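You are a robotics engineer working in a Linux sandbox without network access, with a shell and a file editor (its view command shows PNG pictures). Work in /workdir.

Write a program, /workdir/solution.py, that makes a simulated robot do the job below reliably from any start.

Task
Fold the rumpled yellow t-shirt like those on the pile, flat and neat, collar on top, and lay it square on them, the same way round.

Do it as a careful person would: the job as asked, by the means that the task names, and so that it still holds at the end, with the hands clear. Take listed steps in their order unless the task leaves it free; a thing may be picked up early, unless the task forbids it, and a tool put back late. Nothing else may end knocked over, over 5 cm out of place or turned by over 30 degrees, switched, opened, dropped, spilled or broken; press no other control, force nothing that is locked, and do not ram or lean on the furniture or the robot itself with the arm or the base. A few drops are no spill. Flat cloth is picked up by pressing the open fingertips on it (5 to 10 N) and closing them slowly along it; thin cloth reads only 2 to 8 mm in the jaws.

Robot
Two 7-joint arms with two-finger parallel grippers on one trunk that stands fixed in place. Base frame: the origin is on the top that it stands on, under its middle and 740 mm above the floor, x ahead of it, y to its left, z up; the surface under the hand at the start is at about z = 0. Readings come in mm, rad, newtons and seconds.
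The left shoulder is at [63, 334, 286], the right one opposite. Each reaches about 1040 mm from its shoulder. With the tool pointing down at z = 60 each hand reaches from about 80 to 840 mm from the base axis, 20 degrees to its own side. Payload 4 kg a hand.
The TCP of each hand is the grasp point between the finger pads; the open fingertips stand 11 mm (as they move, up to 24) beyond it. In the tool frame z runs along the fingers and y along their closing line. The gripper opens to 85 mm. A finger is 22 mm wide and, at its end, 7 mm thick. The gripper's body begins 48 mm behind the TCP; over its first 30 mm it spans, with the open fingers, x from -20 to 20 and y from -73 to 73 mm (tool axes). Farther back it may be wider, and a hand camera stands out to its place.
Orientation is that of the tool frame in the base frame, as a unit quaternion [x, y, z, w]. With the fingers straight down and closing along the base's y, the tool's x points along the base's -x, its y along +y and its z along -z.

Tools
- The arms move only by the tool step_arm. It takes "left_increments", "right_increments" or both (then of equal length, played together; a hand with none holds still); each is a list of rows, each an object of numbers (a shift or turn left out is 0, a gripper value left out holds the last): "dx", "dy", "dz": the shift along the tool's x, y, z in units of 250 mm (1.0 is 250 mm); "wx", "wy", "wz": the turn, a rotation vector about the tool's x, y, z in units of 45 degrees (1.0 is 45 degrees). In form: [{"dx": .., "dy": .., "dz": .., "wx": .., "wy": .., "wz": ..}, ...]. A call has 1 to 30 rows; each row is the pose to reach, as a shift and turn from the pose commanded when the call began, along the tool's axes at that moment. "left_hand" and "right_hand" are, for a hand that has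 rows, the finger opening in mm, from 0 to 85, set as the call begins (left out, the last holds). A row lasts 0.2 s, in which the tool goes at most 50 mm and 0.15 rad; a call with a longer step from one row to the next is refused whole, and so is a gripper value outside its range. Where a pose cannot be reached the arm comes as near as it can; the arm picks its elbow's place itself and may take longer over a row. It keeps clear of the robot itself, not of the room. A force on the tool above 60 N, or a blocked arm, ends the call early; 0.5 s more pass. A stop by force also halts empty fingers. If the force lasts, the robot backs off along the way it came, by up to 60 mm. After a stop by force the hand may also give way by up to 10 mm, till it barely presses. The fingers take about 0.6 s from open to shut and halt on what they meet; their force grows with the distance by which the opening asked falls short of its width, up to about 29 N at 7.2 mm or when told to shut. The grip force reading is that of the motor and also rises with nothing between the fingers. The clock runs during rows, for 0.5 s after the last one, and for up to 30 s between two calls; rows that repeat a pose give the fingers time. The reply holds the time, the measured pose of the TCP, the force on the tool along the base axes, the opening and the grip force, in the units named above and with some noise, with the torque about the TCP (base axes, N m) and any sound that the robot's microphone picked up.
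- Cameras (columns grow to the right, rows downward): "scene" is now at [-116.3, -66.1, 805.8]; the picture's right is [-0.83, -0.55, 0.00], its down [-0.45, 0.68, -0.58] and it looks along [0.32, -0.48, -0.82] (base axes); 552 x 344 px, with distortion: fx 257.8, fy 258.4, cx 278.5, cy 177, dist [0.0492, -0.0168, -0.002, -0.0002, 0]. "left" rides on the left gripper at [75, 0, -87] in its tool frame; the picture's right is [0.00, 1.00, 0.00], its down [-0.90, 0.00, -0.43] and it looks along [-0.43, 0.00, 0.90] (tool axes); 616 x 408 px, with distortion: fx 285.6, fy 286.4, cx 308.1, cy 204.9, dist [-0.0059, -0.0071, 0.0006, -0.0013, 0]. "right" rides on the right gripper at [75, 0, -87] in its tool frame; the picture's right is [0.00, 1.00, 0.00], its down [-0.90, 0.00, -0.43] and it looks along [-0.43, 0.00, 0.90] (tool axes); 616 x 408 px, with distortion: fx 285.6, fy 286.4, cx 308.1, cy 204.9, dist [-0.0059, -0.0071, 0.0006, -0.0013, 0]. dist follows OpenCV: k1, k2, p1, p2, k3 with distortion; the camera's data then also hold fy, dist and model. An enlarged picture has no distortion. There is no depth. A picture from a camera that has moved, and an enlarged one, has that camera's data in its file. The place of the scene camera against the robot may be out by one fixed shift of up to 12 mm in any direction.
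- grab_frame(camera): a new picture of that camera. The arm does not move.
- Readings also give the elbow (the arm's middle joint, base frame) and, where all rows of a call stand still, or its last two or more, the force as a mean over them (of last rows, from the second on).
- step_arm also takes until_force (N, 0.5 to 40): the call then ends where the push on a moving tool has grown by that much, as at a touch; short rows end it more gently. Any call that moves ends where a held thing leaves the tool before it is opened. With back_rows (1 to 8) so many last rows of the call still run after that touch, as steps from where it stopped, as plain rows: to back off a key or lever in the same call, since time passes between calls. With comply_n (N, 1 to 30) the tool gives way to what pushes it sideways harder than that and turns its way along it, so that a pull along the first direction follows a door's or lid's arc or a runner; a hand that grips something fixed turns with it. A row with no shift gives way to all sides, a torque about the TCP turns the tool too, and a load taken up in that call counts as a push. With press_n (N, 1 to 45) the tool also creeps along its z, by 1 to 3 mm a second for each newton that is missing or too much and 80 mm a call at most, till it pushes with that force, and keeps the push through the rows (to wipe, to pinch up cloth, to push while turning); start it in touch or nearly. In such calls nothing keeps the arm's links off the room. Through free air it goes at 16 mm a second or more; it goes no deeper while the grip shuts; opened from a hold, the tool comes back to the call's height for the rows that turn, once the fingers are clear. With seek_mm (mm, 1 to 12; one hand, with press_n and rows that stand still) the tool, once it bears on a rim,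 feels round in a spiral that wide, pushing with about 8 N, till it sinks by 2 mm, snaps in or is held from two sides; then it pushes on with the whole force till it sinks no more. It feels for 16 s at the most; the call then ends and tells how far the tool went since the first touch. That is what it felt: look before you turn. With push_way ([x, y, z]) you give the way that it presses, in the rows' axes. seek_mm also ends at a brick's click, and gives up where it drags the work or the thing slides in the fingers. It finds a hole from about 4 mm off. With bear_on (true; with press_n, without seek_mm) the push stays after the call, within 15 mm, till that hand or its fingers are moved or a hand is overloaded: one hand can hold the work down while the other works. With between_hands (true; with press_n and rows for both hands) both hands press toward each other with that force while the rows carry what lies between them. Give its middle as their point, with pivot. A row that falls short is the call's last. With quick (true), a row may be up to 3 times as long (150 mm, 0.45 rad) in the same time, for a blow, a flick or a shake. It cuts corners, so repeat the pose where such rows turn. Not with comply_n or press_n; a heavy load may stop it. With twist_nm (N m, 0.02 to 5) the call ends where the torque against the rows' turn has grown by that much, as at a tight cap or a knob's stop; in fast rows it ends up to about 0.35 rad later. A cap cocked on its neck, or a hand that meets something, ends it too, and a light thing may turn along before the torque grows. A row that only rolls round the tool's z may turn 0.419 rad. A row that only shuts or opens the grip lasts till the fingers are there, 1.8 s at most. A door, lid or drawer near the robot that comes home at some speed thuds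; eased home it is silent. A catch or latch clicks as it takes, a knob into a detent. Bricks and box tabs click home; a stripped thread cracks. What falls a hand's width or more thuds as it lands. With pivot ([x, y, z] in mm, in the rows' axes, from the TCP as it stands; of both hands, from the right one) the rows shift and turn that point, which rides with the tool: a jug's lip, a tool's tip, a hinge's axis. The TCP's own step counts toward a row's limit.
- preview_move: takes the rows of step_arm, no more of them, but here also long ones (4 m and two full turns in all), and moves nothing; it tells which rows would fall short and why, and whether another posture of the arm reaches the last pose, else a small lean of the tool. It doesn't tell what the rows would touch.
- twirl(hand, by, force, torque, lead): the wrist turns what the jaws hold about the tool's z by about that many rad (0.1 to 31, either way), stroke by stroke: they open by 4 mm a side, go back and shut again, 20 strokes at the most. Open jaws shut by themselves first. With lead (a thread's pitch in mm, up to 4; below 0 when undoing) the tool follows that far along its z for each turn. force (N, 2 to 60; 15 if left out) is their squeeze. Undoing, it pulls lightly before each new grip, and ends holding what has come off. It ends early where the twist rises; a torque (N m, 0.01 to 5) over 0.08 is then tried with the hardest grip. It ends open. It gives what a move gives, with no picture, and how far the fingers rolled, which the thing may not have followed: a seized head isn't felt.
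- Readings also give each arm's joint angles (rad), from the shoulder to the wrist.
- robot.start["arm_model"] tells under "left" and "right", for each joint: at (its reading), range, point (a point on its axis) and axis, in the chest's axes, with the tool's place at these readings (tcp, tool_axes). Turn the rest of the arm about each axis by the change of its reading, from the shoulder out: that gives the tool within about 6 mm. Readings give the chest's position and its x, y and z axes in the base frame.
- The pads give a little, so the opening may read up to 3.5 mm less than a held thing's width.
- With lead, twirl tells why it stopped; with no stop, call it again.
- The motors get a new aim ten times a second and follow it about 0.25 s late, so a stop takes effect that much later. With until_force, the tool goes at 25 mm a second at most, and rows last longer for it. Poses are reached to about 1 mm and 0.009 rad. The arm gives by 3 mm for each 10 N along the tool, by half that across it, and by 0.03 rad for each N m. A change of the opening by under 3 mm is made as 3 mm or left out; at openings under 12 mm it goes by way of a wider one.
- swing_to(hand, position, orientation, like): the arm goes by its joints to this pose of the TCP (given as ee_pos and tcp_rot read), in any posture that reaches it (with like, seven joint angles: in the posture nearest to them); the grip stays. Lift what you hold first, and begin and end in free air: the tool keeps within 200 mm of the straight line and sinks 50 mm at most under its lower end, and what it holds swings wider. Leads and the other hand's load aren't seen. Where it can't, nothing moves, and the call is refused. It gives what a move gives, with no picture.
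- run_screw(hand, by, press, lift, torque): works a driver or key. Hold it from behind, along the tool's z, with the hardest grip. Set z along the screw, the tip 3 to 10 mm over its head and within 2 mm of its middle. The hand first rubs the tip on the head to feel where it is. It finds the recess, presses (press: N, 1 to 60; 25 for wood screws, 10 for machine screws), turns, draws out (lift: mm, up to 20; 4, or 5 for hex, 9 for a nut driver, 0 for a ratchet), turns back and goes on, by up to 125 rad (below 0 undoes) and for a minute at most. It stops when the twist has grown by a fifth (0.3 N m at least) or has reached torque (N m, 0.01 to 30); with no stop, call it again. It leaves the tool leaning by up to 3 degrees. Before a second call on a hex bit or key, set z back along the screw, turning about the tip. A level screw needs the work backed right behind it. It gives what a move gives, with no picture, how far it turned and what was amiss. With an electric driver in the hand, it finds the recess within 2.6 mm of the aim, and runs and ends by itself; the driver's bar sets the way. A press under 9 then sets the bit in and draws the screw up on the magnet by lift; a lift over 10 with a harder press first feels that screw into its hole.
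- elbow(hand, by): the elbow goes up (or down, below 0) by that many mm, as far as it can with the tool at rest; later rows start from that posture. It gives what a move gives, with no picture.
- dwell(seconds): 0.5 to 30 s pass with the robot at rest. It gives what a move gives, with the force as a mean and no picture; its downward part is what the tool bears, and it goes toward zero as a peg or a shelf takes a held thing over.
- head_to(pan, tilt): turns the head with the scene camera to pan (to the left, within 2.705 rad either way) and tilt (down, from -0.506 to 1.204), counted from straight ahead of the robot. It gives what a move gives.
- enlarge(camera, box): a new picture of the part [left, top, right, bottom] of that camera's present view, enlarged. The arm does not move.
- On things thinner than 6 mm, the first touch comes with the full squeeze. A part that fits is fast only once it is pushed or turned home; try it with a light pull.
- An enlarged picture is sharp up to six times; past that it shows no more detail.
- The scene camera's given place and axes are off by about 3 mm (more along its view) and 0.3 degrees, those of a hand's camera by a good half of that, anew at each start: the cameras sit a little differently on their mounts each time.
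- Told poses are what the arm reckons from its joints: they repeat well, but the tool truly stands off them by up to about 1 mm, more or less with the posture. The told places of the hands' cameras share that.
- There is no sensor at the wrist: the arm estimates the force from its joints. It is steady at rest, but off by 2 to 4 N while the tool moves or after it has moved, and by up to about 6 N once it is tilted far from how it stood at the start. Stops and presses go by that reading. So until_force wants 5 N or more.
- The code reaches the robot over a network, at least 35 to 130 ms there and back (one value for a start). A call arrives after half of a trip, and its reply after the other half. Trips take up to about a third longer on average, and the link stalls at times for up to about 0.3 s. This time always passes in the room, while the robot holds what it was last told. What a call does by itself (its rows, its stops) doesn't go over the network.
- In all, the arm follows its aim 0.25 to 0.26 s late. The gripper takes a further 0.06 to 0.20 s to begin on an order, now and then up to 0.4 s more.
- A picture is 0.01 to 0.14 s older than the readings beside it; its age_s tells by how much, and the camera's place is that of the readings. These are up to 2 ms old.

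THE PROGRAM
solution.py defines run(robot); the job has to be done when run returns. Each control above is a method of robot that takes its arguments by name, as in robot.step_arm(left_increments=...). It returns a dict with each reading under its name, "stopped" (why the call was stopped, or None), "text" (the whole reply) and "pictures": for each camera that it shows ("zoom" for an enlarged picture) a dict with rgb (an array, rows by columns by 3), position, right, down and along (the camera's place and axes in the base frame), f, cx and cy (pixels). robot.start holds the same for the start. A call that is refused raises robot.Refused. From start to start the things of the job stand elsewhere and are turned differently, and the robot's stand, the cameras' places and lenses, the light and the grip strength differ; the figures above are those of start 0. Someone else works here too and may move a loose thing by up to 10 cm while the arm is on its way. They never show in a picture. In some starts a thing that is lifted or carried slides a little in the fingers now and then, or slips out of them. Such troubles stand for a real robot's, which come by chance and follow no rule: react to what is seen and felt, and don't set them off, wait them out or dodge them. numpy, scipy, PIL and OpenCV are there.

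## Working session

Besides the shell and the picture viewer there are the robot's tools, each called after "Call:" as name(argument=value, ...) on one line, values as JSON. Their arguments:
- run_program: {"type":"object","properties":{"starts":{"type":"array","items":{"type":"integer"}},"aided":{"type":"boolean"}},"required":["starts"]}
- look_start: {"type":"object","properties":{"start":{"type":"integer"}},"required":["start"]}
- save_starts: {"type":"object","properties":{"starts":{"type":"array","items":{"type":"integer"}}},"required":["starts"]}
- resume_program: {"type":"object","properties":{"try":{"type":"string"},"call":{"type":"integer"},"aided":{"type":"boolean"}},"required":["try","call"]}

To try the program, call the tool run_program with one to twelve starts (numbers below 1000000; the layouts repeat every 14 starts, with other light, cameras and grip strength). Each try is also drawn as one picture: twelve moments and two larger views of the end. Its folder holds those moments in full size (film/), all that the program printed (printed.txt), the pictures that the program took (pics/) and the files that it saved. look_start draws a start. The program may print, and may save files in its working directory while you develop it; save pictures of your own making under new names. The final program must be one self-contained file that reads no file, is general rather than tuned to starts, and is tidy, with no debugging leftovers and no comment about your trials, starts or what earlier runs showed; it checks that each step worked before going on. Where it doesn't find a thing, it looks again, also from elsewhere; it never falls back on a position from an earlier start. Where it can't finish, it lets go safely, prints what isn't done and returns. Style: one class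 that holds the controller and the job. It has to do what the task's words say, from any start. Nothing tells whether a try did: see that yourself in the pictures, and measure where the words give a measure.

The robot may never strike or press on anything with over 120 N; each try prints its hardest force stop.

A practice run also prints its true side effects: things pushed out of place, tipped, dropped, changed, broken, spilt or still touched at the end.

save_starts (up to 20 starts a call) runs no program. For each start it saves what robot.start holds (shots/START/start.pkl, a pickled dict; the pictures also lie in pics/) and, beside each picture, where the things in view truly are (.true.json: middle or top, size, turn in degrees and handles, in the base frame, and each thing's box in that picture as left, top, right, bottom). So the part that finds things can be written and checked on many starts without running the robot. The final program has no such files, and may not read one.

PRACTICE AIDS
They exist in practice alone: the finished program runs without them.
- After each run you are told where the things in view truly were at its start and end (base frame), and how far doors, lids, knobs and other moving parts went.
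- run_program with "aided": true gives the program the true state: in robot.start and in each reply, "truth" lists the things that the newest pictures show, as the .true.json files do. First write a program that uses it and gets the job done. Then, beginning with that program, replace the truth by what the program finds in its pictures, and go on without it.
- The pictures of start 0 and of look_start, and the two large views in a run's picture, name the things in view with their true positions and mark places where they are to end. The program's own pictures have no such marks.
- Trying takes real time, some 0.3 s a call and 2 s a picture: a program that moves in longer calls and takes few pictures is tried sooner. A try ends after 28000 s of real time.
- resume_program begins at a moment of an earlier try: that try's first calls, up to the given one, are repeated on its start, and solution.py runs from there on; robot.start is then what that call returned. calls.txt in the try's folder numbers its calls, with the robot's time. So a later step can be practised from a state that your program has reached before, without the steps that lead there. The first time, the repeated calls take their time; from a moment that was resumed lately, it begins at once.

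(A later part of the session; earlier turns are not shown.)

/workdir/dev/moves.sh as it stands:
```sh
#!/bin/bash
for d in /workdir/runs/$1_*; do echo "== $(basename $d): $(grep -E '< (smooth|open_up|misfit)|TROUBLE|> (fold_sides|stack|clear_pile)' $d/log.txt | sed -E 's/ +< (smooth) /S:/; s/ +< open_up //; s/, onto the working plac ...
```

```bash
cd /workdir; export OMP_NUM_THREADS=1; dev/moves.sh 039; python3 dev/t31.py 039; cat dev/wrap.py
```

```text
== 039_start57: tip pair pair hemW pair hemW shoulders !pinch !lift !lay_face_down !open_up tip pair hemW S:hem S:hemW fold_sides stack misfit=12.84  END 3816.
== 039_start58: tip pair pair S:shoulders S:shoulders S:hemW fold_sides stack misfit=8.50  END 2332.
== 039_start59: tip pair shoulders S:shoulders S:hemW fold_sides !check_packet !fold_in_half !attempt tip pair pair S:hemW S:hemW fold_sides stack misfit=7.18  END 3585.
== 039_start60: tip pair hemW !finish_lay !lay_down !lay_face_down !smooth tip pair pair S:shoulders pair hemW !finish_lay !lay_down !lay_face_down !smooth tip pair hemW S:hemW !pinch !lift !lay_face_down !smooth !spread_out !attempt S:hemW S:hemW S:hemW S:hemW fold_sides stack misfit=7.74  END 5919.
== 039_start61: tip pair shoulders S:hemW fold_sides stack misfit=12.47  END 2136.
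== 039_start62: tip pair pair shoulders S:hemW S:hemW fold_sides stack misfit=8.44  END 2496.
== 039_start63: tip pair S:hem S:shoulders S:hemW fold_sides stack misfit=5.77  END 2430.
== 039_start64: tip pair hemW S:hem S:shoulders S:hemW fold_sides stack misfit=7.81  END 2639.
== 039_start66: tip pair hemW S:hemW S:shoulders S:hemW fold_sides stack !misfit !attempt clear_pile tip pair hemW S:hem S:shoulders S:hemW fold_sides stack misfit=8.43  END 4954.
== 039_start67: tip pair S:hem S:hemW fold_sides stack !pat !attempt clear_pile tip pair !pinch !lift !open_up tip pair hemW fold_sides stack !misfit !attempt  END 4205.
== 039_start74: tip pair hemW !finish_lay !lay_down !lay_face_down !smooth tip pair pair !finish_lay !lay_down !lay_face_down !open_up tip pair pair hemW !finish_lay !lay_down !lay_face_down !smooth tip pair hemW !spread_out !attempt S:hemW S:shoulders !finish_lay !lay_down !lay_face_down !smooth tip pair pair !finish_lay !lay_down !lay_face_down !smooth tip pair hemW S:shoulders !finish_lay !lay_down !lay_face_down !smooth tip pair pair pair !spread_out !attempt  END 7593.
== 039_start88: tip pair hemW !finish_lay !lay_down !lay_face_down !smooth tip pair pair pair tip pair pair S:shoulders S:shoulders S:hemW fold_sides !fold_sides !attempt tip pair pair S:hem !finish_lay !lay_down !lay_face_down !smooth tip pair shoulders !lift !lay_face_down !smooth S:hem !finish_lay !lay_down !lay_face_down !smooth tip pair pair !finish_lay !lay_down !lay_face_down !smooth tip !spread_out !attempt  END 7231.
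039_start57 A top 37 packet [183. 212.] over v+ 15 v- -4 u+ -1 u- 10 emb [-6. 23.] berth [ 415.02 -315.34    1.63]
039_start58 B top 37 packet [187. 221.] over v+ 1 v- 9 u+ 7 u- 2 emb [-3.  4.] berth [687.91 356.04  -3.07]
039_start59 B top 37 packet [187. 206.] over v+ 7 v- 4 u+ -4 u- 1 emb [-7. 11.] berth [686.33 312.72  -3.11]
039_start60 A top 36 packet [172. 216.] over v+ 8 v- -1 u+ 0 u- -8 emb [-1. 17.] berth [ 373.02 -348.73    1.59]
039_start61 B top 35 packet [199. 212.] over v+ 13 v- 7 u+ 1 u- 10 emb [-3. 16.] berth [697.61 318.03  -3.09]
039_start62 A top 34 packet [178. 212.] over v+ -3 v- 7 u+ 3 u- 4 emb [-9.  5.] berth [ 391.36 -347.54    1.59]
039_start63 B top 38 packet [183. 211.] over v+ 6 v- 8 u+ -0 u- 1 emb [-5.  4.] berth [638.97 414.5   -3.08]
039_start64 A top 37 packet [181. 210.] over v+ 7 v- 3 u+ 8 u- -3 emb [ 2. 10.] berth [ 434.35 -314.36    1.61]
039_start66 A top 37 packet [188. 217.] over v+ 17 v- -7 u+ 7 u- 6 emb [-3. 36.] berth [ 414.38 -311.23    1.61]
039_start66 A top 37 packet [185. 209.] over v+ 8 v- -6 u+ -2 u- 6 emb [-0. 27.] berth [ 424.   -284.      1.57]
039_start67 A top 33 packet [181. 220.] over v+ 11 v- -6 u+ 8 u- -2 emb [-7. 33.] berth [ 389.11 -346.24    1.59]


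# ---------------------------------------------------------------- development only
import time as _time, traceback as _tb, pickle as _pk
np.set_printoptions(precision=2, suppress=True, linewidth=220)
_LOG = open("log.txt", "w")
_T0 = _time.time()
def log(*a):
    _LOG.write(" ".join(str(x) for x in a) + "\n"); _LOG.flush()


class Spy:
    def __init__(self, robot):
        self._r, self.start, self.Refused, self.n, self.t, self.pics = robot, robot.start, robot.Refused, 0, 0, 0
    def __getattr__(self, name):
        def call(**k):
            self.n += 1
            try:
                r = getattr(self._r, name)(**k)
            except self.Refused as e:
                log("  REFUSED", name, str(e)[:400]); raise
            if "left_ee_pos" in r:
                self.t = r["time"]
                hs = [h for h in HANDS if h + "_increments" in k or k.get("hand") == h]
                opt = {a: b for a, b in k.items() if not a.endswith("_increments") and a not in ("position", "orientation", "like")}
                log(f"  #{self.n} [{r['time']:.1f}] {name[:4]}", len(k.get(hs[0] + "_increments", [])) if hs else "", opt,
                    *(f"|{h[0]} {np.round(r[h+'_ee_pos']).astype(int).tolist()} F={r[h+'_ft_force']} w={r[h+'_width']} g={r[h+'_gripper_force']} j={np.round(r[h+'_joint angles'],1).tolist()}" for h in hs),
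                    ("STOPPED " + str(r["stopped"])) if r["stopped"] else "")
                note = [l for l in r["text"].split("\n") if not l.startswith(("left_", "right_", "time", "chest", "head", "left joints", "right joints", "stops so far"))]
                if note: log("    NOTE", str(note)[:500])
            elif r.get("pictures"):
                log(f"  #{self.n} picture", k)
                t = r.get("truth")
                if t:
                    t = t["things"] if isinstance(t, dict) else t
                    for o in t:
                        if o["name"] == "yellow t-shirt" and o.get("own_corners"):
                            log("    TRUTH", np.array(o["own_corners"], int).tolist(), np.array(o["neck"], int).tolist(), o.get("lies_open"), o.get("top_z"))
                            log("    CORNERS", np.array(o["corners"], int).tolist(), o["centre"])
                        elif o["name"].startswith("folded") and o.get("centre"):
                            log("    TRUTH pile", o["centre"], o["yaw"])
            return r
        return call


def _brief(x):
    if isinstance(x, SimpleNamespace):
        return "{" + " ".join(f"{k}={_brief(v)}" for k, v in vars(x).items() if k in ("cost", "point", "fill", "area", "middle", "squareness", "ink", "box", "sides", "top", "hem", "sleeves")) + "}"
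    if isinstance(x, (tuple, list)):
        return "(" + ", ".join(_brief(v) for v in x[:9]) + ")"
    if isinstance(x, np.ndarray):
        return str(x) if x.size < 13 else f"arr(max {abs(x).max():.0f})"
    if isinstance(x, dict):
        return "dict"
    return f"{x:.2f}" if isinstance(x, (float, np.floating)) else str(x)


def _traced(name):
    plain = getattr(ShirtFolder, name)
    static = isinstance(ShirtFolder.__dict__[name], staticmethod)
    def method(self, *a, **k):
        if name not in QUIET: log(f"[{self.robot.t:.0f}s {_time.time() - _T0:.0f}r] > {name}", _brief(a))
        try:
            out = plain(*a, **k) if static else plain(self, *a, **k)
        except Trouble as e:
            log("  TROUBLE in", name, e); raise
        if out is not None: log(f"   < {name}", _brief(out))
        if name == "find_shirt": self.shot(out)
        if name in ("survey", "choose_work_place", "locate_pile", "measure_pile"):
            log("   state", self.pile, self.work, self.work_middle)
        if name == "choose_work_place":
            _pk.dump({k: getattr(self, k) for k in ("pile", "work", "work_middle")}, open("state.pkl", "wb"))
            cv2.imwrite("room.png", np.clip(self.lanes + 128, 0, 255).astype(np.uint8))
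        if name in ("pinch", "finish_lay"): log("   poses", {h: p[a[0].marks[3 if name == "pinch" else -4]] for h, p in a[0].poses.items()})
        return out
    return method


class Dev(ShirtFolder):
    shots = 0
    def shot(self, thing):
        self.shots += 1
        v = thing.view.astype(np.uint8).copy()
        px = lambda p: tuple(int(round(a)) for a in (np.asarray(p)[:2] - ORIGIN) / CELL)
        for p in thing.outline[::3]: v[px(p)[::-1]] = (255, 255, 255)
        for t in ShirtFolder.tips(thing): cv2.line(v, px(t.point), px(t.point + 25 * unit(t.line)), (255, 0, 0), 1)
        for h in HANDS:
            cv2.circle(v, px(self.shoulder[h]), 23, (0, 255, 255), 1)
        cv2.circle(v, px((0, 0)), 25, (0, 255, 255), 1)
        cx, cy = px(thing.middle)
        v = cv2.getRectSubPix(v, (340, 340), (cx, cy)).transpose(1, 0, 2)[::-1, ::-1, ::-1].copy()
        cv2.putText(v, f"{self.shots} t={self.robot.t:.0f} #{self.robot.n} {np.round(thing.middle).astype(int)}", (3, 13), 0, 0.42, (255, 255, 255))
        cv2.imwrite(f"shot{self.shots:02d}.png", v)


QUIET = ("tips", "find_shoulders", "find_hem", "flaws", "fit", "plan_lift", "overlap")
for _name in ("survey locate_pile measure_pile choose_work_place find_shirt tips find_hem find_shoulders flaws overlap draw_out lay_face_down choose_pair pinch lift lay_down finish_lay "
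              "let_go spread_out smooth open_up fold_sides fold_in_half check_packet push slide choose_route stack fold turn_over pat misfit clear_pile return_pile attempt").split():
    if _name in ShirtFolder.__dict__:
        setattr(Dev, _name, _traced(_name))


def restore(f, run):
    vars(f).update(_pk.load(open(f"/workdir/runs/{run}/state.pkl", "rb")))
    f.lanes = cv2.imread(f"/workdir/runs/{run}/room.png", 0).astype(np.float32) - 128
    f.map_pile()


def peek(f, hand):
    """Head picture of a hand."""
    p = f.pose[hand][:3] - [0, 0, 100]
    f.robot.head_to(pan=float(bearing(p)), tilt=float(np.arctan2(806 - p[2], norm(p[:2]))))
    f.robot.enlarge(camera="scene", box=[166, 87, 386, 257])


def run(robot):
    try:
        job(Dev(Spy(robot)))
    except BaseException:
        log(_tb.format_exc()); print(_tb.format_exc().splitlines()[-1])
    log("END", _time.time() - _T0)
```

```bash
cd /workdir; for r in 74 60 88; do echo == $r; grep -n -B9 "TROUBLE in finish_lay" runs/039_start$r/log.txt | cut -c1-420 | head -42; done
```

```text
== 74
173-  #93 [234.2] step 30 {} |l [112, 377, 328] F=[2.4, -0.3, 0.7] w=2.7 g=28.4 j=[-0.4, -0.2, -0.1, 2.1, 0.1, 1.8, 2.0] |r [360, 258, 318] F=[-0.8, 0.3, -1.1] w=2.3 g=29.2 j=[1.0, 0.7, -0.0, 0.9, -0.2, 1.3, 1.7] 
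174-    NOTE ["left hand out of reach, approached as far as the arm can: row 27 (row 27: the arm would meet the robot's body; short by 9.0 mm and 0.052 rad)"]
175-  #94 [235.2] dwel  {'seconds': 0.5} 
176-  #95 [236.0] step 18 {} |l [112, 377, 328] F=[2.5, -0.3, 0.8] w=2.7 g=28.9 j=[-0.4, -0.2, -0.1, 2.1, 0.1, 1.8, 2.0] |r [358, 253, 320] F=[-1.9, 1.2, -0.8] w=2.3 g=28.4 j=[1.0, 0.7, -0.0, 0.9, -0.2, 1.3, 1.7] 
177-    NOTE ["left hand out of reach, approached as far as the arm can: row 1 (row 1: the arm would meet the robot's body; short by 14.0 mm and 0.07 rad)"]
178-  #96 [237.0] dwel  {'seconds': 0.5} 
179-  #97 [237.8] step 18 {} |l [112, 377, 328] F=[2.4, -0.3, 0.7] w=2.7 g=28.3 j=[-0.4, -0.2, -0.1, 2.1, 0.1, 1.8, 2.0] |r [358, 252, 319] F=[-0.7, 0.0, -1.1] w=2.3 g=29.1 j=[1.0, 0.7, -0.0, 0.9, -0.2, 1.3, 1.7] 
180-    NOTE ["left hand out of reach, approached as far as the arm can: row 1 (row 1: the arm would meet the robot's body; short by 14.0 mm and 0.07 rad)"]
181-  #98 [238.8] dwel  {'seconds': 0.5} 
182:  TROUBLE in finish_lay an arm was held up
--
368-  #203 [463.8] step 28 {} |l [115, 278, 218] F=[0.2, -0.7, -0.2] w=1.7 g=28.7 j=[0.2, 0.1, -0.0, 2.3, -0.1, 1.3, 0.4] |r [364, 252, 198] F=[0.8, -0.9, -1.5] w=4.4 g=6.0 j=[0.7, 0.6, -0.4, 1.7, -0.2, 0.1, -0.5] 
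369-    NOTE ["left hand out of reach, approached as far as the arm can: row 19 (row 19: the arm would meet the robot's body; short by 23.0 mm and 0.087 rad)"]
370-  #204 [464.9] dwel  {'seconds': 0.5} 
371-  #205 [465.6] step 10 {} |l [116, 278, 218] F=[1.5, -1.4, 0.7] w=1.7 g=28.7 j=[0.2, 0.1, -0.0, 2.3, -0.1, 1.3, 0.4] |r [364, 261, 198] F=[1.4, 0.4, -1.7] w=4.4 g=5.3 j=[0.7, 0.6, -0.5, 1.7, -0.2, 0.1, -0.5] 
372-    NOTE ["left hand out of reach, approached as far as the arm can: row 1 (row 1: the arm would meet the robot's body; short by 32.0 mm and 0.105 rad)"]
373-  #206 [466.6] dwel  {'seconds': 0.5} 
374-  #207 [467.7] step 10 {} |l [116, 278, 218] F=[1.6, -1.4, 0.8] w=1.7 g=28.7 j=[0.2, 0.1, -0.0, 2.3, -0.1, 1.3, 0.4] |r [365, 260, 197] F=[0.6, -0.2, -1.4] w=4.4 g=5.5 j=[0.7, 0.6, -0.5, 1.7, -0.2, 0.1, -0.5] 
375-    NOTE ["left hand out of reach, approached as far as the arm can: row 1 (row 1: the arm would meet the robot's body; short by 32.0 mm and 0.105 rad)"]
376-  #208 [468.8] dwel  {'seconds': 0.5} 
377:  TROUBLE in finish_lay an arm was held up
--
586-  #323 [715.5] step 30 {} |l [111, 271, 211] F=[-0.2, -0.6, 1.9] w=3.1 g=28.6 j=[0.7, 0.2, -0.2, 2.3, 0.0, 1.3, -1.4] |r [367, 265, 201] F=[-0.6, -0.2, -0.9] w=2.3 g=29.5 j=[0.9, 0.9, -0.4, 0.9, 0.2, 1.3, 1.4] 
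587-    NOTE ["left hand out of reach, approached as far as the arm can: row 19 (row 19: the arm would meet the robot's body; short by 16.0 mm and 0.07 rad)"]
588-  #324 [716.6] dwel  {'seconds': 0.5} 
589-  #325 [717.3] step 14 {} |l [111, 271, 212] F=[-0.3, -0.7, 1.9] w=3.1 g=29.2 j=[0.7, 0.2, -0.2, 2.3, 0.0, 1.3, -1.4] |r [366, 273, 195] F=[1.3, -0.8, -0.2] w=2.3 g=28.8 j=[0.9, 0.9, -0.4, 0.9, 0.3, 1.3, 1.4] 
590-    NOTE ["left hand out of reach, approached as far as the arm can: row 1 (row 1: the arm would meet the robot's body; short by 26.0 mm and 0.07 rad)"]
591-  #326 [718.4] dwel  {'seconds': 0.5} 
592-  #327 [719.6] step 14 {} |l [111, 271, 212] F=[-0.3, -0.7, 1.8] w=3.1 g=28.9 j=[0.7, 0.2, -0.2, 2.3, 0.0, 1.3, -1.4] |r [367, 273, 196] F=[0.3, 0.0, -1.0] w=2.3 g=28.2 j=[0.9, 0.9, -0.5, 0.9, 0.4, 1.3, 1.4] 
593-    NOTE ["left hand out of reach, approached as far as the arm can: row 1 (row 1: the arm would meet the robot's body; short by 27.0 mm and 0.07 rad)"]
594-  #328 [720.6] dwel  {'seconds': 0.5} 
595:  TROUBLE in finish_lay an arm was held up
--
843-  #462 [1045.0] step 30 {} |l [112, 272, 213] F=[1.4, -1.6, 1.5] w=2.7 g=28.8 j=[0.9, 0.2, 0.0, 2.3, 0.0, 1.3, -1.2] |r [366, 262, 200] F=[-1.2, -0.6, -0.7] w=2.3 g=29.1 j=[1.2, 0.8, 0.3, 1.1, -0.4, 1.1, 1.8] 
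844-    NOTE ["left hand out of reach, approached as far as the arm can: row 20 (row 20: the arm would meet the robot's body; short by 16.0 mm and 0.07 rad)"]
845-  #463 [1046.1] dwel  {'seconds': 0.5} 
846-  #464 [1047.3] step 14 {} |l [112, 272, 213] F=[1.5, -0.7, 1.1] w=2.7 g=28.2 j=[0.9, 0.2, 0.0, 2.3, 0.0, 1.3, -1.2] |r [367, 270, 195] F=[0.3, -1.3, 0.0] w=2.3 g=28.4 j=[1.1, 0.8, 0.2, 1.1, -0.4, 1.0, 1.7] 
847-    NOTE ["left hand out of reach, approached as far as the arm can: row 1 (row 1: the arm would meet the robot's body; short by 26.0 mm and 0.07 rad)"]
848-  #465 [1048.3] dwel  {'seconds': 0.5} 
849-  #466 [1049.8] step 14 {} |l [112, 272, 213] F=[1.5, -0.7, 1.2] w=2.7 g=28.7 j=[0.9, 0.2, 0.0, 2.3, 0.0, 1.3, -1.2] |r [367, 270, 195] F=[0.8, -0.7, -0.7] w=2.3 g=28.3 j=[1.0, 0.8, -0.1, 1.1, -0.2, 1.0, 1.6] 
850-    NOTE ["left hand out of reach, approached as far as the arm can: row 1 (row 1: the arm would meet the robot's body; short by 26.0 mm and 0.07 rad)"]
851-  #467 [1050.8] dwel  {'seconds': 0.5} 
== 60
173-  #94 [240.4] step 30 {} |l [125, 348, 306] F=[-3.2, 0.1, 0.4] w=3.2 g=19.9 j=[-0.3, -0.3, -0.6, 2.2, 0.1, 1.6, 1.8] |r [368, 234, 295] F=[-0.6, -0.4, 0.4] w=3.6 g=19.6 j=[1.0, 0.6, -0.1, 1.0, 0.0, 1.2, 1.7] 
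174-    NOTE ["left hand out of reach, approached as far as the arm can: row 28 (row 28: the arm would meet the robot's body; short by 16.0 mm and 0.07 rad)"]
175-  #95 [241.5] dwel  {'seconds': 0.5} 
176-  #96 [242.4] step 12 {} |l [125, 348, 306] F=[-3.1, 0.1, 0.2] w=3.2 g=20.3 j=[-0.3, -0.3, -0.6, 2.2, 0.1, 1.6, 1.8] |r [363, 222, 282] F=[0.9, 1.4, 0.4] w=3.6 g=20.0 j=[1.0, 0.6, -0.1, 1.1, -0.0, 1.2, 1.7] 
177-    NOTE ["left hand out of reach, approached as far as the arm can: row 1 (row 1: the arm would meet the robot's body; short by 24.0 mm and 0.105 rad)"]
178-  #97 [243.4] dwel  {'seconds': 0.5} 
179-  #98 [244.1] step 12 {} |l [125, 348, 306] F=[-3.2, 0.0, 0.2] w=3.2 g=19.6 j=[-0.3, -0.3, -0.6, 2.2, 0.1, 1.6, 1.8] |r [360, 213, 274] F=[-0.3, 1.6, 1.9] w=3.6 g=19.7 j=[1.0, 0.6, -0.1, 1.1, -0.0, 1.2, 1.7] 
180-    NOTE ["left hand out of reach, approached as far as the arm can: row 1 (row 1: the arm would meet the robot's body; short by 24.0 mm and 0.105 rad)"]
181-  #99 [245.2] dwel  {'seconds': 0.5} 
182:  TROUBLE in finish_lay an arm was held up
--
485-  #265 [665.9] step 30 {} |l [133, 341, 296] F=[-2.4, 0.2, -0.5] w=3.2 g=19.2 j=[0.1, -0.0, 0.1, 2.1, 0.0, 1.7, 2.1] |r [358, 217, 284] F=[-1.2, 2.5, 1.6] w=2.9 g=19.9 j=[0.8, 0.5, -0.2, 1.5, -0.2, 0.7, 1.8] 
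486-    NOTE ["left hand out of reach, approached as far as the arm can: row 30 (row 30: the arm would meet the robot's body; short by 12.0 mm and 0.052 rad)"]
487-  #266 [666.9] dwel  {'seconds': 0.5} 
488-  #267 [667.6] step 10 {} |l [132, 342, 296] F=[-2.4, 0.0, -0.2] w=3.2 g=19.7 j=[0.1, -0.0, 0.1, 2.1, 0.0, 1.7, 2.1] |r [353, 207, 274] F=[-2.1, 3.4, 2.0] w=2.9 g=20.1 j=[0.7, 0.5, -0.3, 1.5, -0.2, 0.7, 1.9] 
489-    NOTE ["left hand out of reach, approached as far as the arm can: row 1 (row 1: the arm would meet the robot's body; short by 23.0 mm and 0.105 rad)"]
490-  #268 [668.7] dwel  {'seconds': 0.5} 
491-  #269 [669.5] step 10 {} |l [132, 341, 296] F=[-2.3, -0.1, -0.3] w=3.2 g=19.6 j=[0.1, -0.0, 0.1, 2.1, 0.0, 1.7, 2.1] |r [350, 199, 266] F=[-2.3, 3.1, 2.7] w=2.9 g=19.5 j=[0.7, 0.5, -0.3, 1.6, -0.3, 0.6, 2.0] 
492-    NOTE ["left hand out of reach, approached as far as the arm can: row 1 (row 1: the arm would meet the robot's body; short by 23.0 mm and 0.105 rad)"]
493-  #270 [670.5] dwel  {'seconds': 0.5} 
494:  TROUBLE in finish_lay an arm was held up
== 88
173-  #94 [253.7] step 11 {} |l [126, 359, 286] F=[0.3, 2.1, 0.3] w=2.4 g=34.5 j=[-0.2, 0.0, -0.1, 2.2, 0.1, 1.6, 2.0] |r [362, 234, 274] F=[0.4, 2.5, -1.1] w=3.9 g=7.0 j=[0.8, 0.5, -0.2, 1.4, -0.3, 0.7, 1.9] 
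174-    NOTE ["left hand out of reach, approached as far as the arm can: row 1 (row 1: the arm would meet the robot's body; short by 12.0 mm and 0.087 rad)"]
175-  #95 [254.8] dwel  {'seconds': 0.5} 
176-  #96 [255.6] step 11 {} |l [126, 359, 286] F=[0.3, 2.0, 0.2] w=2.4 g=35.0 j=[-0.2, 0.0, -0.1, 2.2, 0.1, 1.6, 2.0] |r [359, 225, 268] F=[1.3, 1.4, 0.0] w=3.9 g=6.9 j=[0.8, 0.5, -0.2, 1.5, -0.3, 0.7, 2.0] 
177-    NOTE ["left hand out of reach, approached as far as the arm can: row 1 (row 1: the arm would meet the robot's body; short by 16.0 mm and 0.105 rad)"]
178-  #97 [256.7] dwel  {'seconds': 0.5} 
179-  #98 [257.5] step 11 {} |l [126, 359, 286] F=[0.3, 1.9, 0.2] w=2.4 g=34.4 j=[-0.2, 0.0, -0.1, 2.2, 0.1, 1.6, 2.0] |r [356, 220, 263] F=[-0.2, 1.3, -0.8] w=3.9 g=6.8 j=[0.8, 0.5, -0.2, 1.5, -0.3, 0.7, 2.0] 
180-    NOTE ["left hand out of reach, approached as far as the arm can: row 1 (row 1: the arm would meet the robot's body; short by 16.0 mm and 0.105 rad)"]
181-  #99 [258.6] dwel  {'seconds': 0.5} 
182:  TROUBLE in finish_lay an arm was held up
--
843-  #459 [1142.3] step 29 {} |l [351, -221, 236] F=[0.5, -0.1, 0.2] w=2.4 g=34.2 j=[0.6, 0.5, -0.5, 1.7, 0.2, 0.4, -1.3] |r [94, -259, 252] F=[1.0, 0.4, -0.1] w=3.3 g=34.9 j=[0.6, -0.0, -0.1, 2.3, -0.1, 1.5, -0.5] 
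844-    NOTE ["right hand out of reach, approached as far as the arm can: row 21 (row 21: the arm would meet the robot's body; short by 19.0 mm and 0.087 rad)"]
845-  #460 [1143.4] dwel  {'seconds': 0.5} 
846-  #461 [1144.2] step 9 {} |l [355, -235, 222] F=[2.8, 0.6, 0.5] w=2.4 g=34.7 j=[0.6, 0.6, -0.5, 1.7, 0.2, 0.3, -1.3] |r [94, -258, 252] F=[1.4, -0.5, 0.4] w=3.3 g=34.8 j=[0.6, -0.0, -0.1, 2.3, -0.1, 1.5, -0.5] 
847-    NOTE ["right hand out of reach, approached as far as the arm can: row 1 (row 1: the arm would meet the robot's body; short by 26.0 mm and 0.14 rad)"]
848-  #462 [1145.3] dwel  {'seconds': 0.5} 
849-  #463 [1147.6] step 9 {} |l [356, -246, 213] F=[0.1, 0.4, 1.3] w=2.4 g=34.7 j=[0.5, 0.7, -0.8, 1.7, 0.7, 0.3, -1.8] |r [94, -259, 252] F=[1.6, -0.4, 0.4] w=3.3 g=34.8 j=[0.6, -0.0, -0.1, 2.3, -0.1, 1.5, -0.5] 
850-    NOTE ["right hand out of reach, approached as far as the arm can: row 1 (row 1: the arm would meet the robot's body; short by 26.0 mm and 0.14 rad)"]
851-  #464 [1148.7] dwel  {'seconds': 0.5} 
852:  TROUBLE in finish_lay an arm was held up
--
1103-  #602 [1467.6] step 30 {} |l [362, -215, 243] F=[0.7, -0.7, 0.7] w=3.3 g=34.5 j=[0.6, 0.5, -0.6, 1.7, 0.2, 0.4, -1.3] |r [84, -255, 247] F=[1.1, 0.0, 0.7] w=2.7 g=34.8 j=[0.8, 0.0, -0.1, 2.3, -0.1, 1.5, -0.7] 
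1104-    NOTE ["right hand out of reach, approached as far as the arm can: row 24 (row 24: the arm would meet the robot's body; short by 13.0 mm and 0.035 rad)"]
1105-  #603 [1468.7] dwel  {'seconds': 0.5} 
1106-  #604 [1470.1] step 10 {} |l [364, -228, 230] F=[1.4, -0.7, 0.6] w=3.3 g=34.7 j=[0.5, 0.6, -0.7, 1.6, 0.4, 0.4, -1.5] |r [84, -255, 247] F=[1.2, -0.2, 0.8] w=2.7 g=34.7 j=[0.8, 0.0, -0.1, 2.3, -0.1, 1.5, -0.7] 
1107-    NOTE ["right hand out of reach, approached as far as the arm can: row 1 (row 1: the arm would meet the robot's body; short by 22.0 mm and 0.122 rad)"]
1108-  #605 [1471.2] dwel  {'seconds': 0.5} 
1109-  #606 [1472.5] step 10 {} |l [365, -238, 221] F=[2.9, -0.4, 1.0] w=3.3 g=34.8 j=[0.5, 0.7, -0.7, 1.6, 0.6, 0.4, -1.7] |r [84, -255, 247] F=[1.2, -0.1, 0.7] w=2.7 g=34.2 j=[0.8, 0.0, -0.1, 2.3, -0.1, 1.5, -0.7] 
1110-    NOTE ["right hand out of reach, approached as far as the arm can: row 1 (row 1: the arm would meet the robot's body; short by 22.0 mm and 0.122 rad)"]
1111-  #607 [1473.5] dwel  {'seconds': 0.5} 
1112:  TROUBLE in finish_lay an arm was held up
--
1291-  #708 [1711.9] step 30 {} |l [368, -268, 204] F=[-0.5, 0.4, 0.4] w=3.3 g=6.1 j=[1.0, 1.0, 0.1, 0.7, -0.3, 1.5, 1.6] |r [114, -275, 219] F=[0.7, 1.1, 1.0] w=2.7 g=34.9 j=[0.7, 0.2, -0.1, 2.3, 0.0, 1.4, -1.1] 
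1292-    NOTE ["right hand out of reach, approached as far as the arm can: row 19 (row 19: the arm would meet the robot's body; short by 17.0 mm and 0.07 rad)"]
1293-  #709 [1713.0] dwel  {'seconds': 0.5} 
1294-  #710 [1714.5] step 12 {} |l [369, -278, 198] F=[1.7, 0.2, 0.0] w=3.3 g=5.9 j=[1.0, 1.0, 0.0, 0.7, -0.2, 1.4, 1.6] |r [114, -274, 219] F=[-0.1, 1.4, 0.6] w=2.7 g=34.8 j=[0.7, 0.2, -0.1, 2.3, 0.0, 1.4, -1.1] 
1295-    NOTE ["right hand out of reach, approached as far as the arm can: row 1 (row 1: the arm would meet the robot's body; short by 30.0 mm and 0.105 rad)"]
1296-  #711 [1715.5] dwel  {'seconds': 0.5} 
1297-  #712 [1716.3] step 12 {} |l [369, -278, 199] F=[1.8, 0.7, 0.0] w=3.3 g=5.6 j=[1.0, 1.0, 0.0, 0.7, -0.2, 1.5, 1.6] |r [114, -274, 219] F=[-0.2, 1.5, 0.5] w=2.7 g=34.5 j=[0.7, 0.2, -0.1, 2.3, 0.0, 1.4, -1.1] 
1298-    NOTE ["right hand out of reach, approached as far as the arm can: row 1 (row 1: the arm would meet the robot's body; short by 30.0 mm and 0.105 rad)"]
1299-  #713 [1717.4] dwel  {'seconds': 0.5} 
```

```bash
cd /workdir; grep -n -B14 -A3 "TROUBLE in pat" runs/039_start67/log.txt | cut -c1-400; grep -n "state" runs/039_start{60,74,88}/log.txt | cut -c1-400
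```

```text
350-[501s 1694r] > pat ()
351-  #203 [506.0] swin 0 {'hand': 'left'} |l [218, 437, 540] F=[-0.2, 1.4, 1.4] w=26.0 g=0.0 j=[-0.6, -0.4, 0.0, 1.5, -0.0, 1.8, 0.0] 
352-  #204 [510.7] swin 0 {'hand': 'right'} |r [237, -378, 540] F=[-0.9, 1.4, 0.0] w=26.4 g=0.0 j=[-0.5, -0.4, -0.0, 1.4, -0.2, 1.9, -1.0] 
353-  #205 [512.7] step 3 {'quick': True, 'right_hand': 45.0} |r [479, -443, 491] F=[-0.5, 1.4, -0.4] w=45.2 g=0.0 j=[-0.4, 0.2, -0.2, 1.0, 0.0, 1.8, -1.2] 
354-  #206 [515.4] step 7 {} |r [483, -443, 203] F=[-1.2, 0.9, -0.5] w=45.2 g=0.1 j=[-0.4, 0.4, -0.2, 1.7, 0.1, 1.0, -1.3] 
355-  #207 [516.6] step 3 {} |r [484, -442, 123] F=[0.1, 2.1, -1.1] w=45.2 g=0.0 j=[-0.4, 0.5, -0.2, 1.8, 0.1, 0.8, -1.3] 
356-  #208 [519.8] step 7 {'until_force': 10} |r [484, -443, 72] F=[-2.7, 0.9, 3.2] w=45.2 g=0.0 j=[-0.4, 0.6, -0.1, 1.9, 0.1, 0.7, -1.3] STOPPED stopped in row 7 (right hand): the force on the tool changed by as much as was asked; the commanded pose now lies on the row's line, as far along as the tool got
357-    NOTE ["stopped in row 7 (right hand): the force on the tool changed by as much as was asked; the commanded pose now lies on the row's line, as far along as the tool got"]
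358-  #209 [520.9] step 2 {} |r [483, -442, 122] F=[-1.4, 0.5, -1.9] w=45.2 g=0.0 j=[-0.4, 0.5, -0.1, 1.8, 0.1, 0.8, -1.3] 
359-  #210 [522.2] step 3 {} |r [387, -449, 122] F=[0.6, 1.4, -0.1] w=45.2 g=0.1 j=[-0.5, 0.4, -0.1, 2.1, 0.1, 0.7, -1.2] 
360-  #211 [525.4] step 7 {'until_force': 10} |r [388, -450, 71] F=[0.8, 1.1, 3.4] w=45.6 g=0.6 j=[-0.4, 0.5, -0.1, 2.1, 0.1, 0.5, -1.3] STOPPED stopped in row 7 (right hand): the force on the tool changed by as much as was asked; the commanded pose now lies on the row's line, as far along as the tool got
361-    NOTE ["stopped in row 7 (right hand): the force on the tool changed by as much as was asked; the commanded pose now lies on the row's line, as far along as the tool got"]
362-  #212 [526.5] step 2 {} |r [386, -449, 121] F=[1.2, 0.2, -1.6] w=45.2 g=0.1 j=[-0.5, 0.4, -0.1, 2.1, 0.1, 0.7, -1.2] STOPPED stopped in row 2 (right hand): the held thing left the tool; the commanded pose is now the measured one
363-    NOTE ['stopped in row 2 (right hand): the held thing left the tool; the commanded pose is now the measured one']
364:  TROUBLE in pat the shirt slipped out of the fingers
365-  TROUBLE in attempt the shirt slipped out of the fingers
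366-[526s 1766r] > let_go ()
367-  #213 [527.9] step 2 {'left_hand': 45.2, 'right_hand': 45.2} |l [217, 437, 540] F=[0.3, 1.2, 1.4] w=45.2 g=0.1 j=[-0.6, -0.4, 0.0, 1.5, -0.0, 1.8, 0.0] |r [386, -449, 121] F=[1.5, 0.1, -1.9] w=45.2 g=0.0 j=[-0.5, 0.4, -0.1, 2.1, 0.1, 0.7, -1.2] 
runs/039_start60/log.txt:27:   state namespace(frame=array([ 581.85, -486.25,    1.6 ]), size=array([184.23, 224.64]), top=36.12463965358451, ink=4812.0, emblem=array([  1.26, -36.49])) None None
runs/039_start60/log.txt:28:   state namespace(frame=array([ 581.85, -486.25,    1.6 ]), size=array([184.23, 224.64]), top=36.12463965358451, ink=4812.0, emblem=array([  1.26, -36.49])) None None
runs/039_start60/log.txt:31:   state namespace(frame=array([ 581.85, -486.25,    1.6 ]), size=array([184.23, 224.64]), top=36.12463965358451, ink=4812.0, emblem=array([  1.26, -36.49])) [166.   216.    -1.25] [252.  -6.]
runs/039_start60/log.txt:711:   state namespace(frame=array([ 581.85, -486.25,    1.6 ]), size=array([184.23, 224.64]), top=36.12463965358451, ink=4812.0, emblem=array([  1.26, -36.49])) [166.   216.    -1.25] [252.  -6.]
runs/039_start60/log.txt:959:   state namespace(frame=array([ 581.91, -486.16,    1.6 ]), size=array([184.23, 224.64]), top=36.12463965358451, ink=4812.0, emblem=array([  1.26, -36.49])) [166.   216.    -1.25] [252.  -6.]
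runs/039_start60/log.txt:983:   state namespace(frame=array([ 380.12, -496.17,    1.67]), size=array([184.23, 224.64]), top=36.12463965358451, ink=4812.0, emblem=array([  1.26, -36.49])) [166.   216.    -1.25] [252.  -6.]
runs/039_start60/log.txt:1005:   state namespace(frame=array([ 373.02, -348.73,    1.59]), size=array([184.23, 224.64]), top=36.12463965358451, ink=4812.0, emblem=array([  1.26, -36.49])) [166.   216.    -1.25] [252.  -6.]
runs/039_start60/log.txt:1103:   state namespace(frame=array([ 379.41, -492.83,    1.67]), size=array([184.23, 224.64]), top=36.12463965358451, ink=4812.0, emblem=array([  1.26, -36.49])) [166.   216.    -1.25] [252.  -6.]
runs/039_start60/log.txt:1125:   state namespace(frame=array([ 578.51, -481.4 ,    1.6 ]), size=array([184.23, 224.64]), top=36.12463965358451, ink=4812.0, emblem=array([  1.26, -36.49])) [166.   216.    -1.25] [252.  -6.]
runs/039_start60/log.txt:1137:   state namespace(frame=array([ 579.48, -480.55,    1.61]), size=array([184.23, 224.64]), top=36.12463965358451, ink=4812.0, emblem=array([  1.26, -36.49])) [166.   216.    -1.25] [252.  -6.]
runs/039_start74/log.txt:27:   state namespace(frame=array([ 580.6 , -487.42,    1.6 ]), size=array([182.63, 222.85]), top=36.90092111132795, ink=4772.0, emblem=array([  1.65, -36.67])) None None
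runs/039_start74/log.txt:28:   state namespace(frame=array([ 580.6 , -487.42,    1.6 ]), size=array([182.63, 222.85]), top=36.90092111132795, ink=4772.0, emblem=array([  1.65, -36.67])) None None
runs/039_start74/log.txt:31:   state namespace(frame=array([ 580.6 , -487.42,    1.6 ]), size=array([182.63, 222.85]), top=36.90092111132795, ink=4772.0, emblem=array([  1.65, -36.67])) [152.   216.    -1.19] [250.   0.]
runs/039_start74/log.txt:738:   state namespace(frame=array([ 580.6 , -487.42,    1.6 ]), size=array([182.63, 222.85]), top=36.90092111132795, ink=4772.0, emblem=array([  1.65, -36.67])) [152.   216.    -1.19] [250.   0.]
runs/039_start88/log.txt:27:   state namespace(frame=array([ 584.95, -483.55,    1.59]), size=array([184.24, 222.31]), top=40.8945513000667, ink=4776.0, emblem=array([  1.36, -36.54])) None None
runs/039_start88/log.txt:28:   state namespace(frame=array([ 584.95, -483.55,    1.59]), size=array([184.24, 222.31]), top=40.8945513000667, ink=4776.0, emblem=array([  1.36, -36.54])) None None
runs/039_start88/log.txt:31:   state namespace(frame=array([ 584.95, -483.55,    1.59]), size=array([184.24, 222.31]), top=40.8945513000667, ink=4776.0, emblem=array([  1.36, -36.54])) [152.   216.    -1.19] [254.  -4.]
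runs/039_start88/log.txt:653:   state namespace(frame=array([ 584.95, -483.55,    1.59]), size=array([184.24, 222.31]), top=40.8945513000667, ink=4776.0, emblem=array([  1.36, -36.54])) [152.   216.    -1.19] [254.  -4.]
```

```bash
cd /workdir; export OMP_NUM_THREADS=1; cat dev/stackv.py; cat dev/t31.py; for r in 57 58 59 60 61 62 63 64 66 67; do echo == $r; grep -E "CORNERS|TRUTH" runs/039_start$r/log.txt | tail -3 | cut -c1-200;  grep -E "TRUTH pile" runs/039_start$r/log.txt | tail -2; done; ls runs/039_start66 runs/039_start66/film; ls runs/039_start66/pics | tail
```

```text
"""Face-down packet, the shirt on the pile at the berth, and at home, with the pile's true outline."""
import sys,re; sys.path.insert(0,'/workdir/dev')
from viz import *
ims=[];nm=[]
for run in sys.argv[2:]:
    fs=[x for x in sorted(glob.glob(f'/workdir/runs/{run}/pics/*.png')) if '/000_' not in x]
    L=open(f'/workdir/runs/{run}/log.txt').read().split('\n'); n=-1; pile=None; want=[]
    for l in L:
        if ' picture ' in l: n+=1
        m=re.search(r'TRUTH pile \[([-\d.]+), ([-\d.]+), 3[01].0\] ([-\d.]+)',l)
        if m: pile=(float(m[1]),float(m[2]),np.radians(float(m[3]))+np.pi/2)
        m=re.search(r'state namespace\(frame=array\(\[([^\]]*)\]',l)
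        if m and 'TRUTH' not in ''.join(L): pile=tuple(map(float,m[1].split(',')))
        if '< check_packet' in l: want.append((n,np.array(re.findall(r'\[([^\]]*)\]',l)[-1].split(),float),16,'down'))
        if '< misfit' in l or 'TROUBLE in misfit' in l: want.append((n,pile,54,l.strip()[2:16]))
    if not any(w[2]>20 for w in want): continue
    want.append((n-1,pile,54,'home')); want.append((n,pile,54,'aslant'))
    for n,fr,z,name in want:
        c=load(fs[n]); x,y,a=fr; r=0.8; H=200
        im=ortho(c,x-H,x+H,y-H,y+H,z=z,res=r,grid=False)
        k=im.shape[0]/2; im=cv2.warpAffine(im,cv2.getRotationMatrix2D((k,k),-np.degrees(a),1),im.shape[:2]); k=int(k)
        cv2.rectangle(im,(k-118,k-143),(k+118,k+143),(0,255,255),1)
        ims.append(im[k-190:k+190,k-160:k+160].copy()); nm.append(run[4:]+' '+name)
sheet(ims,int(sys.argv[1]),'/workdir/v/s.png',nm)
import sys,re; sys.path.insert(0,'/workdir/dev')
from off import *
rows=[]
for d in sorted(g for a in sys.argv[1:] for g in glob.glob(f'/workdir/runs/{a}_start*')):
    fs=[x for x in sorted(glob.glob(f'{d}/pics/*.png'),key=lambda p:int(os.path.basename(p).split('_')[0])) if '/000_' not in x]
    L=open(f'{d}/log.txt').read().split('\n'); n=-1
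    f=ShirtFolder(Fake(0)); s=int(d.split('start')[1])%14
    for i,l in enumerate(L):
        if ' picture ' in l: n+=1
        m=re.search(r'state (namespace\(.*emblem=array\([^)]*\)\))',l)
        if m: pile=eval(m[1],dict(namespace=SimpleNamespace,array=np.array))
        if '< check_packet' in l: box=eval(re.search(r'box=(\(\(.*?\), \(.*?\), [-\d.]+\))',l)[1]); fr=np.array(re.findall(r'\[([^\]]*)\]',l)[-1].split(),float); ps=f.packet_frame(SimpleNamespace(box=box),fr[2])[1]
        if '< misfit' in l or 'TROUBLE in misfit' in l:
            st=[t for t in f.yellow_things(load(fs[n]),58) if t.emblem is not None]
            if not st: continue
            st=st[0]; loc=to_frame(pile.frame,st.outline); e=to_frame(pile.frame,st.emblem)-pile.emblem
            print(os.path.basename(d),'B' if s in (2,3,5,7,13) else 'A','top',round(pile.top),'packet',np.round(ps),'over v+ %.0f v- %.0f u+ %.0f u- %.0f'%(loc[:,1].max()-pile.size[1]/2,-loc[:,1].min()-pile.size[1]/2,loc[:,0].max()-pile.size[0]/2,-loc[:,0].min()-pile.size[0]/2),'emb',np.round(e),'berth',np.round(pile.frame,2))
== 57
    CORNERS [[606, -592, 60], [773, -591, 51], [783, -383, 47], [620, -377, 46]] [692.0, -495.0, 54.0]
    TRUTH pile [682.0, -489.0, 31.0] 0.0
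    TRUTH pile [683.0, -483.0, 10.0] -1.0
    TRUTH pile [682.0, -489.0, 31.0] 0.0
    TRUTH pile [683.0, -483.0, 10.0] -1.0
== 58
    CORNERS [[588, 596, 49], [798, 595, 48], [794, 769, 47], [587, 764, 51]] [699.0, 680.0, 53.0]
    TRUTH pile [684.0, 682.0, 31.0] 88.0
    TRUTH pile [673.0, 683.0, 10.0] 87.0
    TRUTH pile [684.0, 682.0, 31.0] 88.0
    TRUTH pile [673.0, 683.0, 10.0] 87.0
== 59
    CORNERS [[788, 598, 53], [801, 764, 50], [588, 772, 43], [594, 600, 50]] [699.0, 684.0, 55.0]
    TRUTH pile [688.0, 681.0, 31.0] 87.0
    TRUTH pile [674.0, 685.0, 10.0] 87.0
    TRUTH pile [688.0, 681.0, 31.0] 87.0
    TRUTH pile [674.0, 685.0, 10.0] 87.0
== 60
    CORNERS [[516, -368, 46], [495, -587, 51], [662, -577, 47], [654, -383, 52]] [576.0, -491.0, 54.0]
    TRUTH pile [581.0, -485.0, 31.0] -1.0
    TRUTH pile [583.0, -480.0, 10.0] -1.0
    TRUTH pile [581.0, -485.0, 31.0] -1.0
    TRUTH pile [583.0, -480.0, 10.0] -1.0
== 61
    CORNERS [[582, 599, 47], [798, 593, 54], [792, 782, 57], [582, 766, 50]] [701.0, 684.0, 53.0]
    TRUTH pile [689.0, 681.0, 31.0] 90.0
    TRUTH pile [676.0, 682.0, 10.0] 88.0
    TRUTH pile [689.0, 681.0, 31.0] 90.0
    TRUTH pile [676.0, 682.0, 10.0] 88.0
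== 62
    CORNERS [[600, -391, 55], [591, -592, 60], [762, -596, 50], [757, -379, 55]] [681.0, -499.0, 53.0]
    TRUTH pile [680.0, -480.0, 31.0] -1.0
    TRUTH pile [682.0, -475.0, 10.0] -2.0
    TRUTH pile [680.0, -480.0, 31.0] -1.0
    TRUTH pile [682.0, -475.0, 10.0] -2.0
== 63
    CORNERS [[542, 594, 56], [743, 599, 56], [744, 768, 55], [530, 762, 49]] [647.0, 683.0, 53.0]
    TRUTH pile [632.0, 680.0, 31.0] 88.0
    TRUTH pile [621.0, 682.0, 10.0] 87.0
    TRUTH pile [632.0, 680.0, 31.0] 88.0
    TRUTH pile [621.0, 682.0, 10.0] 87.0
== 64
    CORNERS [[597, -393, 52], [589, -596, 52], [761, -596, 55], [740, -371, 50]] [682.0, -500.0, 52.0]
    TRUTH pile [682.0, -487.0, 31.0] -2.0
    TRUTH pile [683.0, -481.0, 10.0] -2.0
    TRUTH pile [682.0, -487.0, 31.0] -2.0
    TRUTH pile [683.0, -481.0, 10.0] -2.0
== 66
    CORNERS [[594, -594, 56], [761, -605, 49], [786, -401, 38], [618, -381, 36]] [684.0, -503.0, 53.0]
    TRUTH pile [685.0, -504.0, 31.0] -3.0
    TRUTH pile [688.0, -495.0, 10.0] -3.0
    TRUTH pile [685.0, -504.0, 31.0] -3.0
    TRUTH pile [688.0, -495.0, 10.0] -3.0
== 67
    CORNERS [[703, -466, 41], [694, -684, 52], [867, -688, 58], [868, -469, 32]] [782.0, -583.0, 53.0]
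    TRUTH pile [781.0, -583.0, 31.0] -2.0
    TRUTH pile [783.0, -573.0, 10.0] -2.0
    TRUTH pile [781.0, -583.0, 31.0] -2.0
    TRUTH pile [783.0, -573.0, 10.0] -2.0
runs/039_start66:
calls.txt
film
film.png
log.txt
pics
printed.txt
room.png
shot01.png
shot02.png
shot03.png
shot04.png
shot05.png
shot06.png
shot07.png
shot08.png
shot09.png
shot10.png
shot11.png
shot12.png
shot13.png
shot14.png
shot15.png
shot16.png
shot17.png
shot18.png
shot19.png
shot20.png
solution.py
state.pkl

runs/039_start66/film:
00_0s.png
01_36s.png
02_107s.png
03_162s.png
04_233s.png
05_333s.png
06_524s.png
07_727s.png
08_897s.png
09_1048s.png
10_1293s.png
11_1499s.png
597_right.json
597_right.png
654_right.json
654_right.png
667_right.json
667_right.png
680_right.json
680_right.png
685_right.json
685_right.png
```

View /workdir/runs/039_start66/film.png

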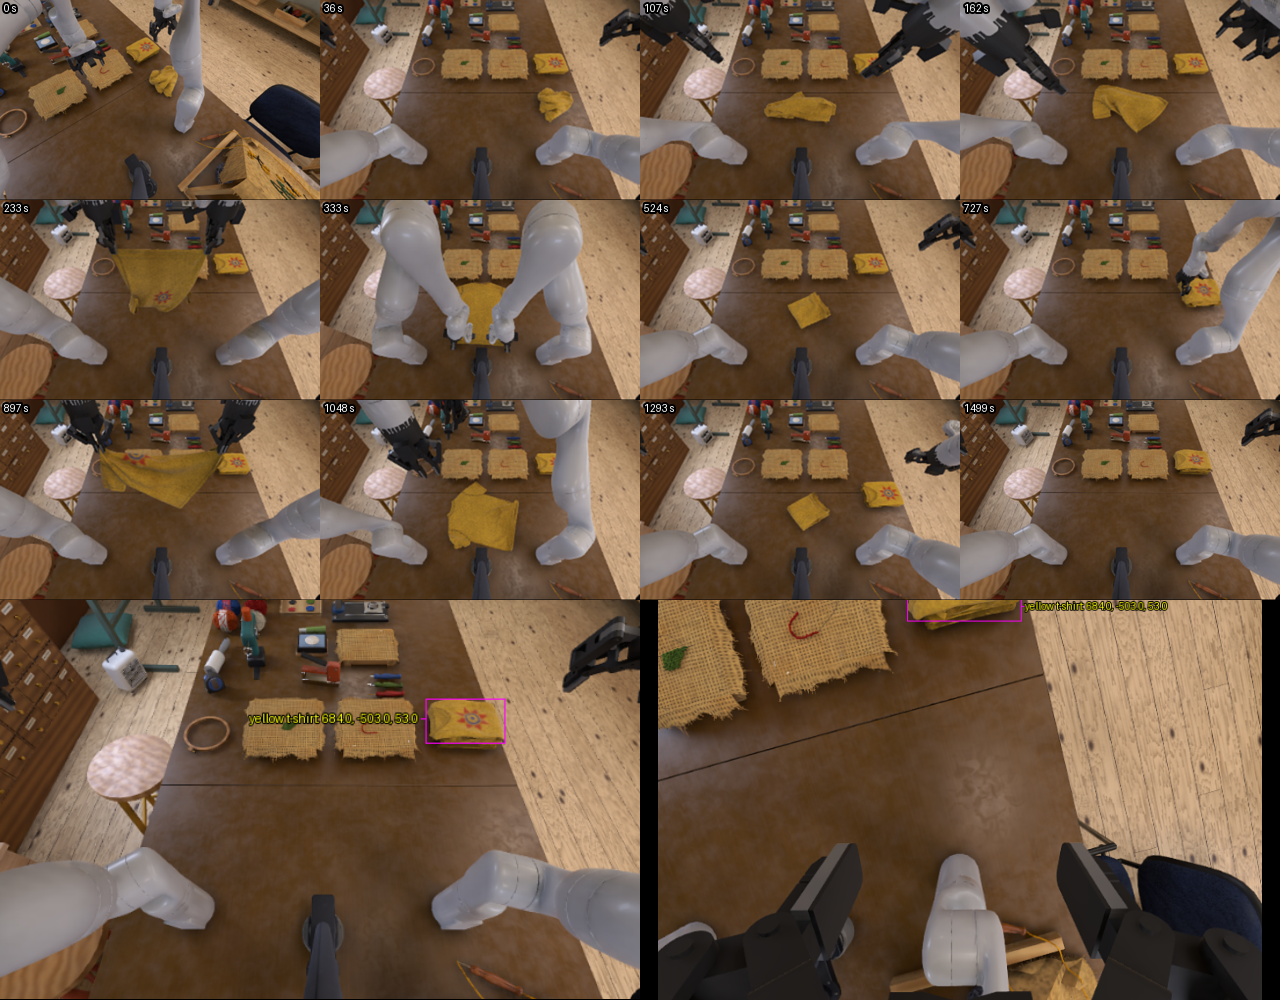

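```bash
cd /workdir; export OMP_NUM_THREADS=1; sed -i "s/want.append((n-1,pile,54,'home')); want.append((n,pile,54,'aslant'))/want.append((n,pile,54,'home'))/" dev/stackv.py; rm -f v/s.png; python3 dev/stackv.py 6 039_start57 039_start58 039_start59 039_start60 039_start61 039_start62
```

```text
(no output)
```

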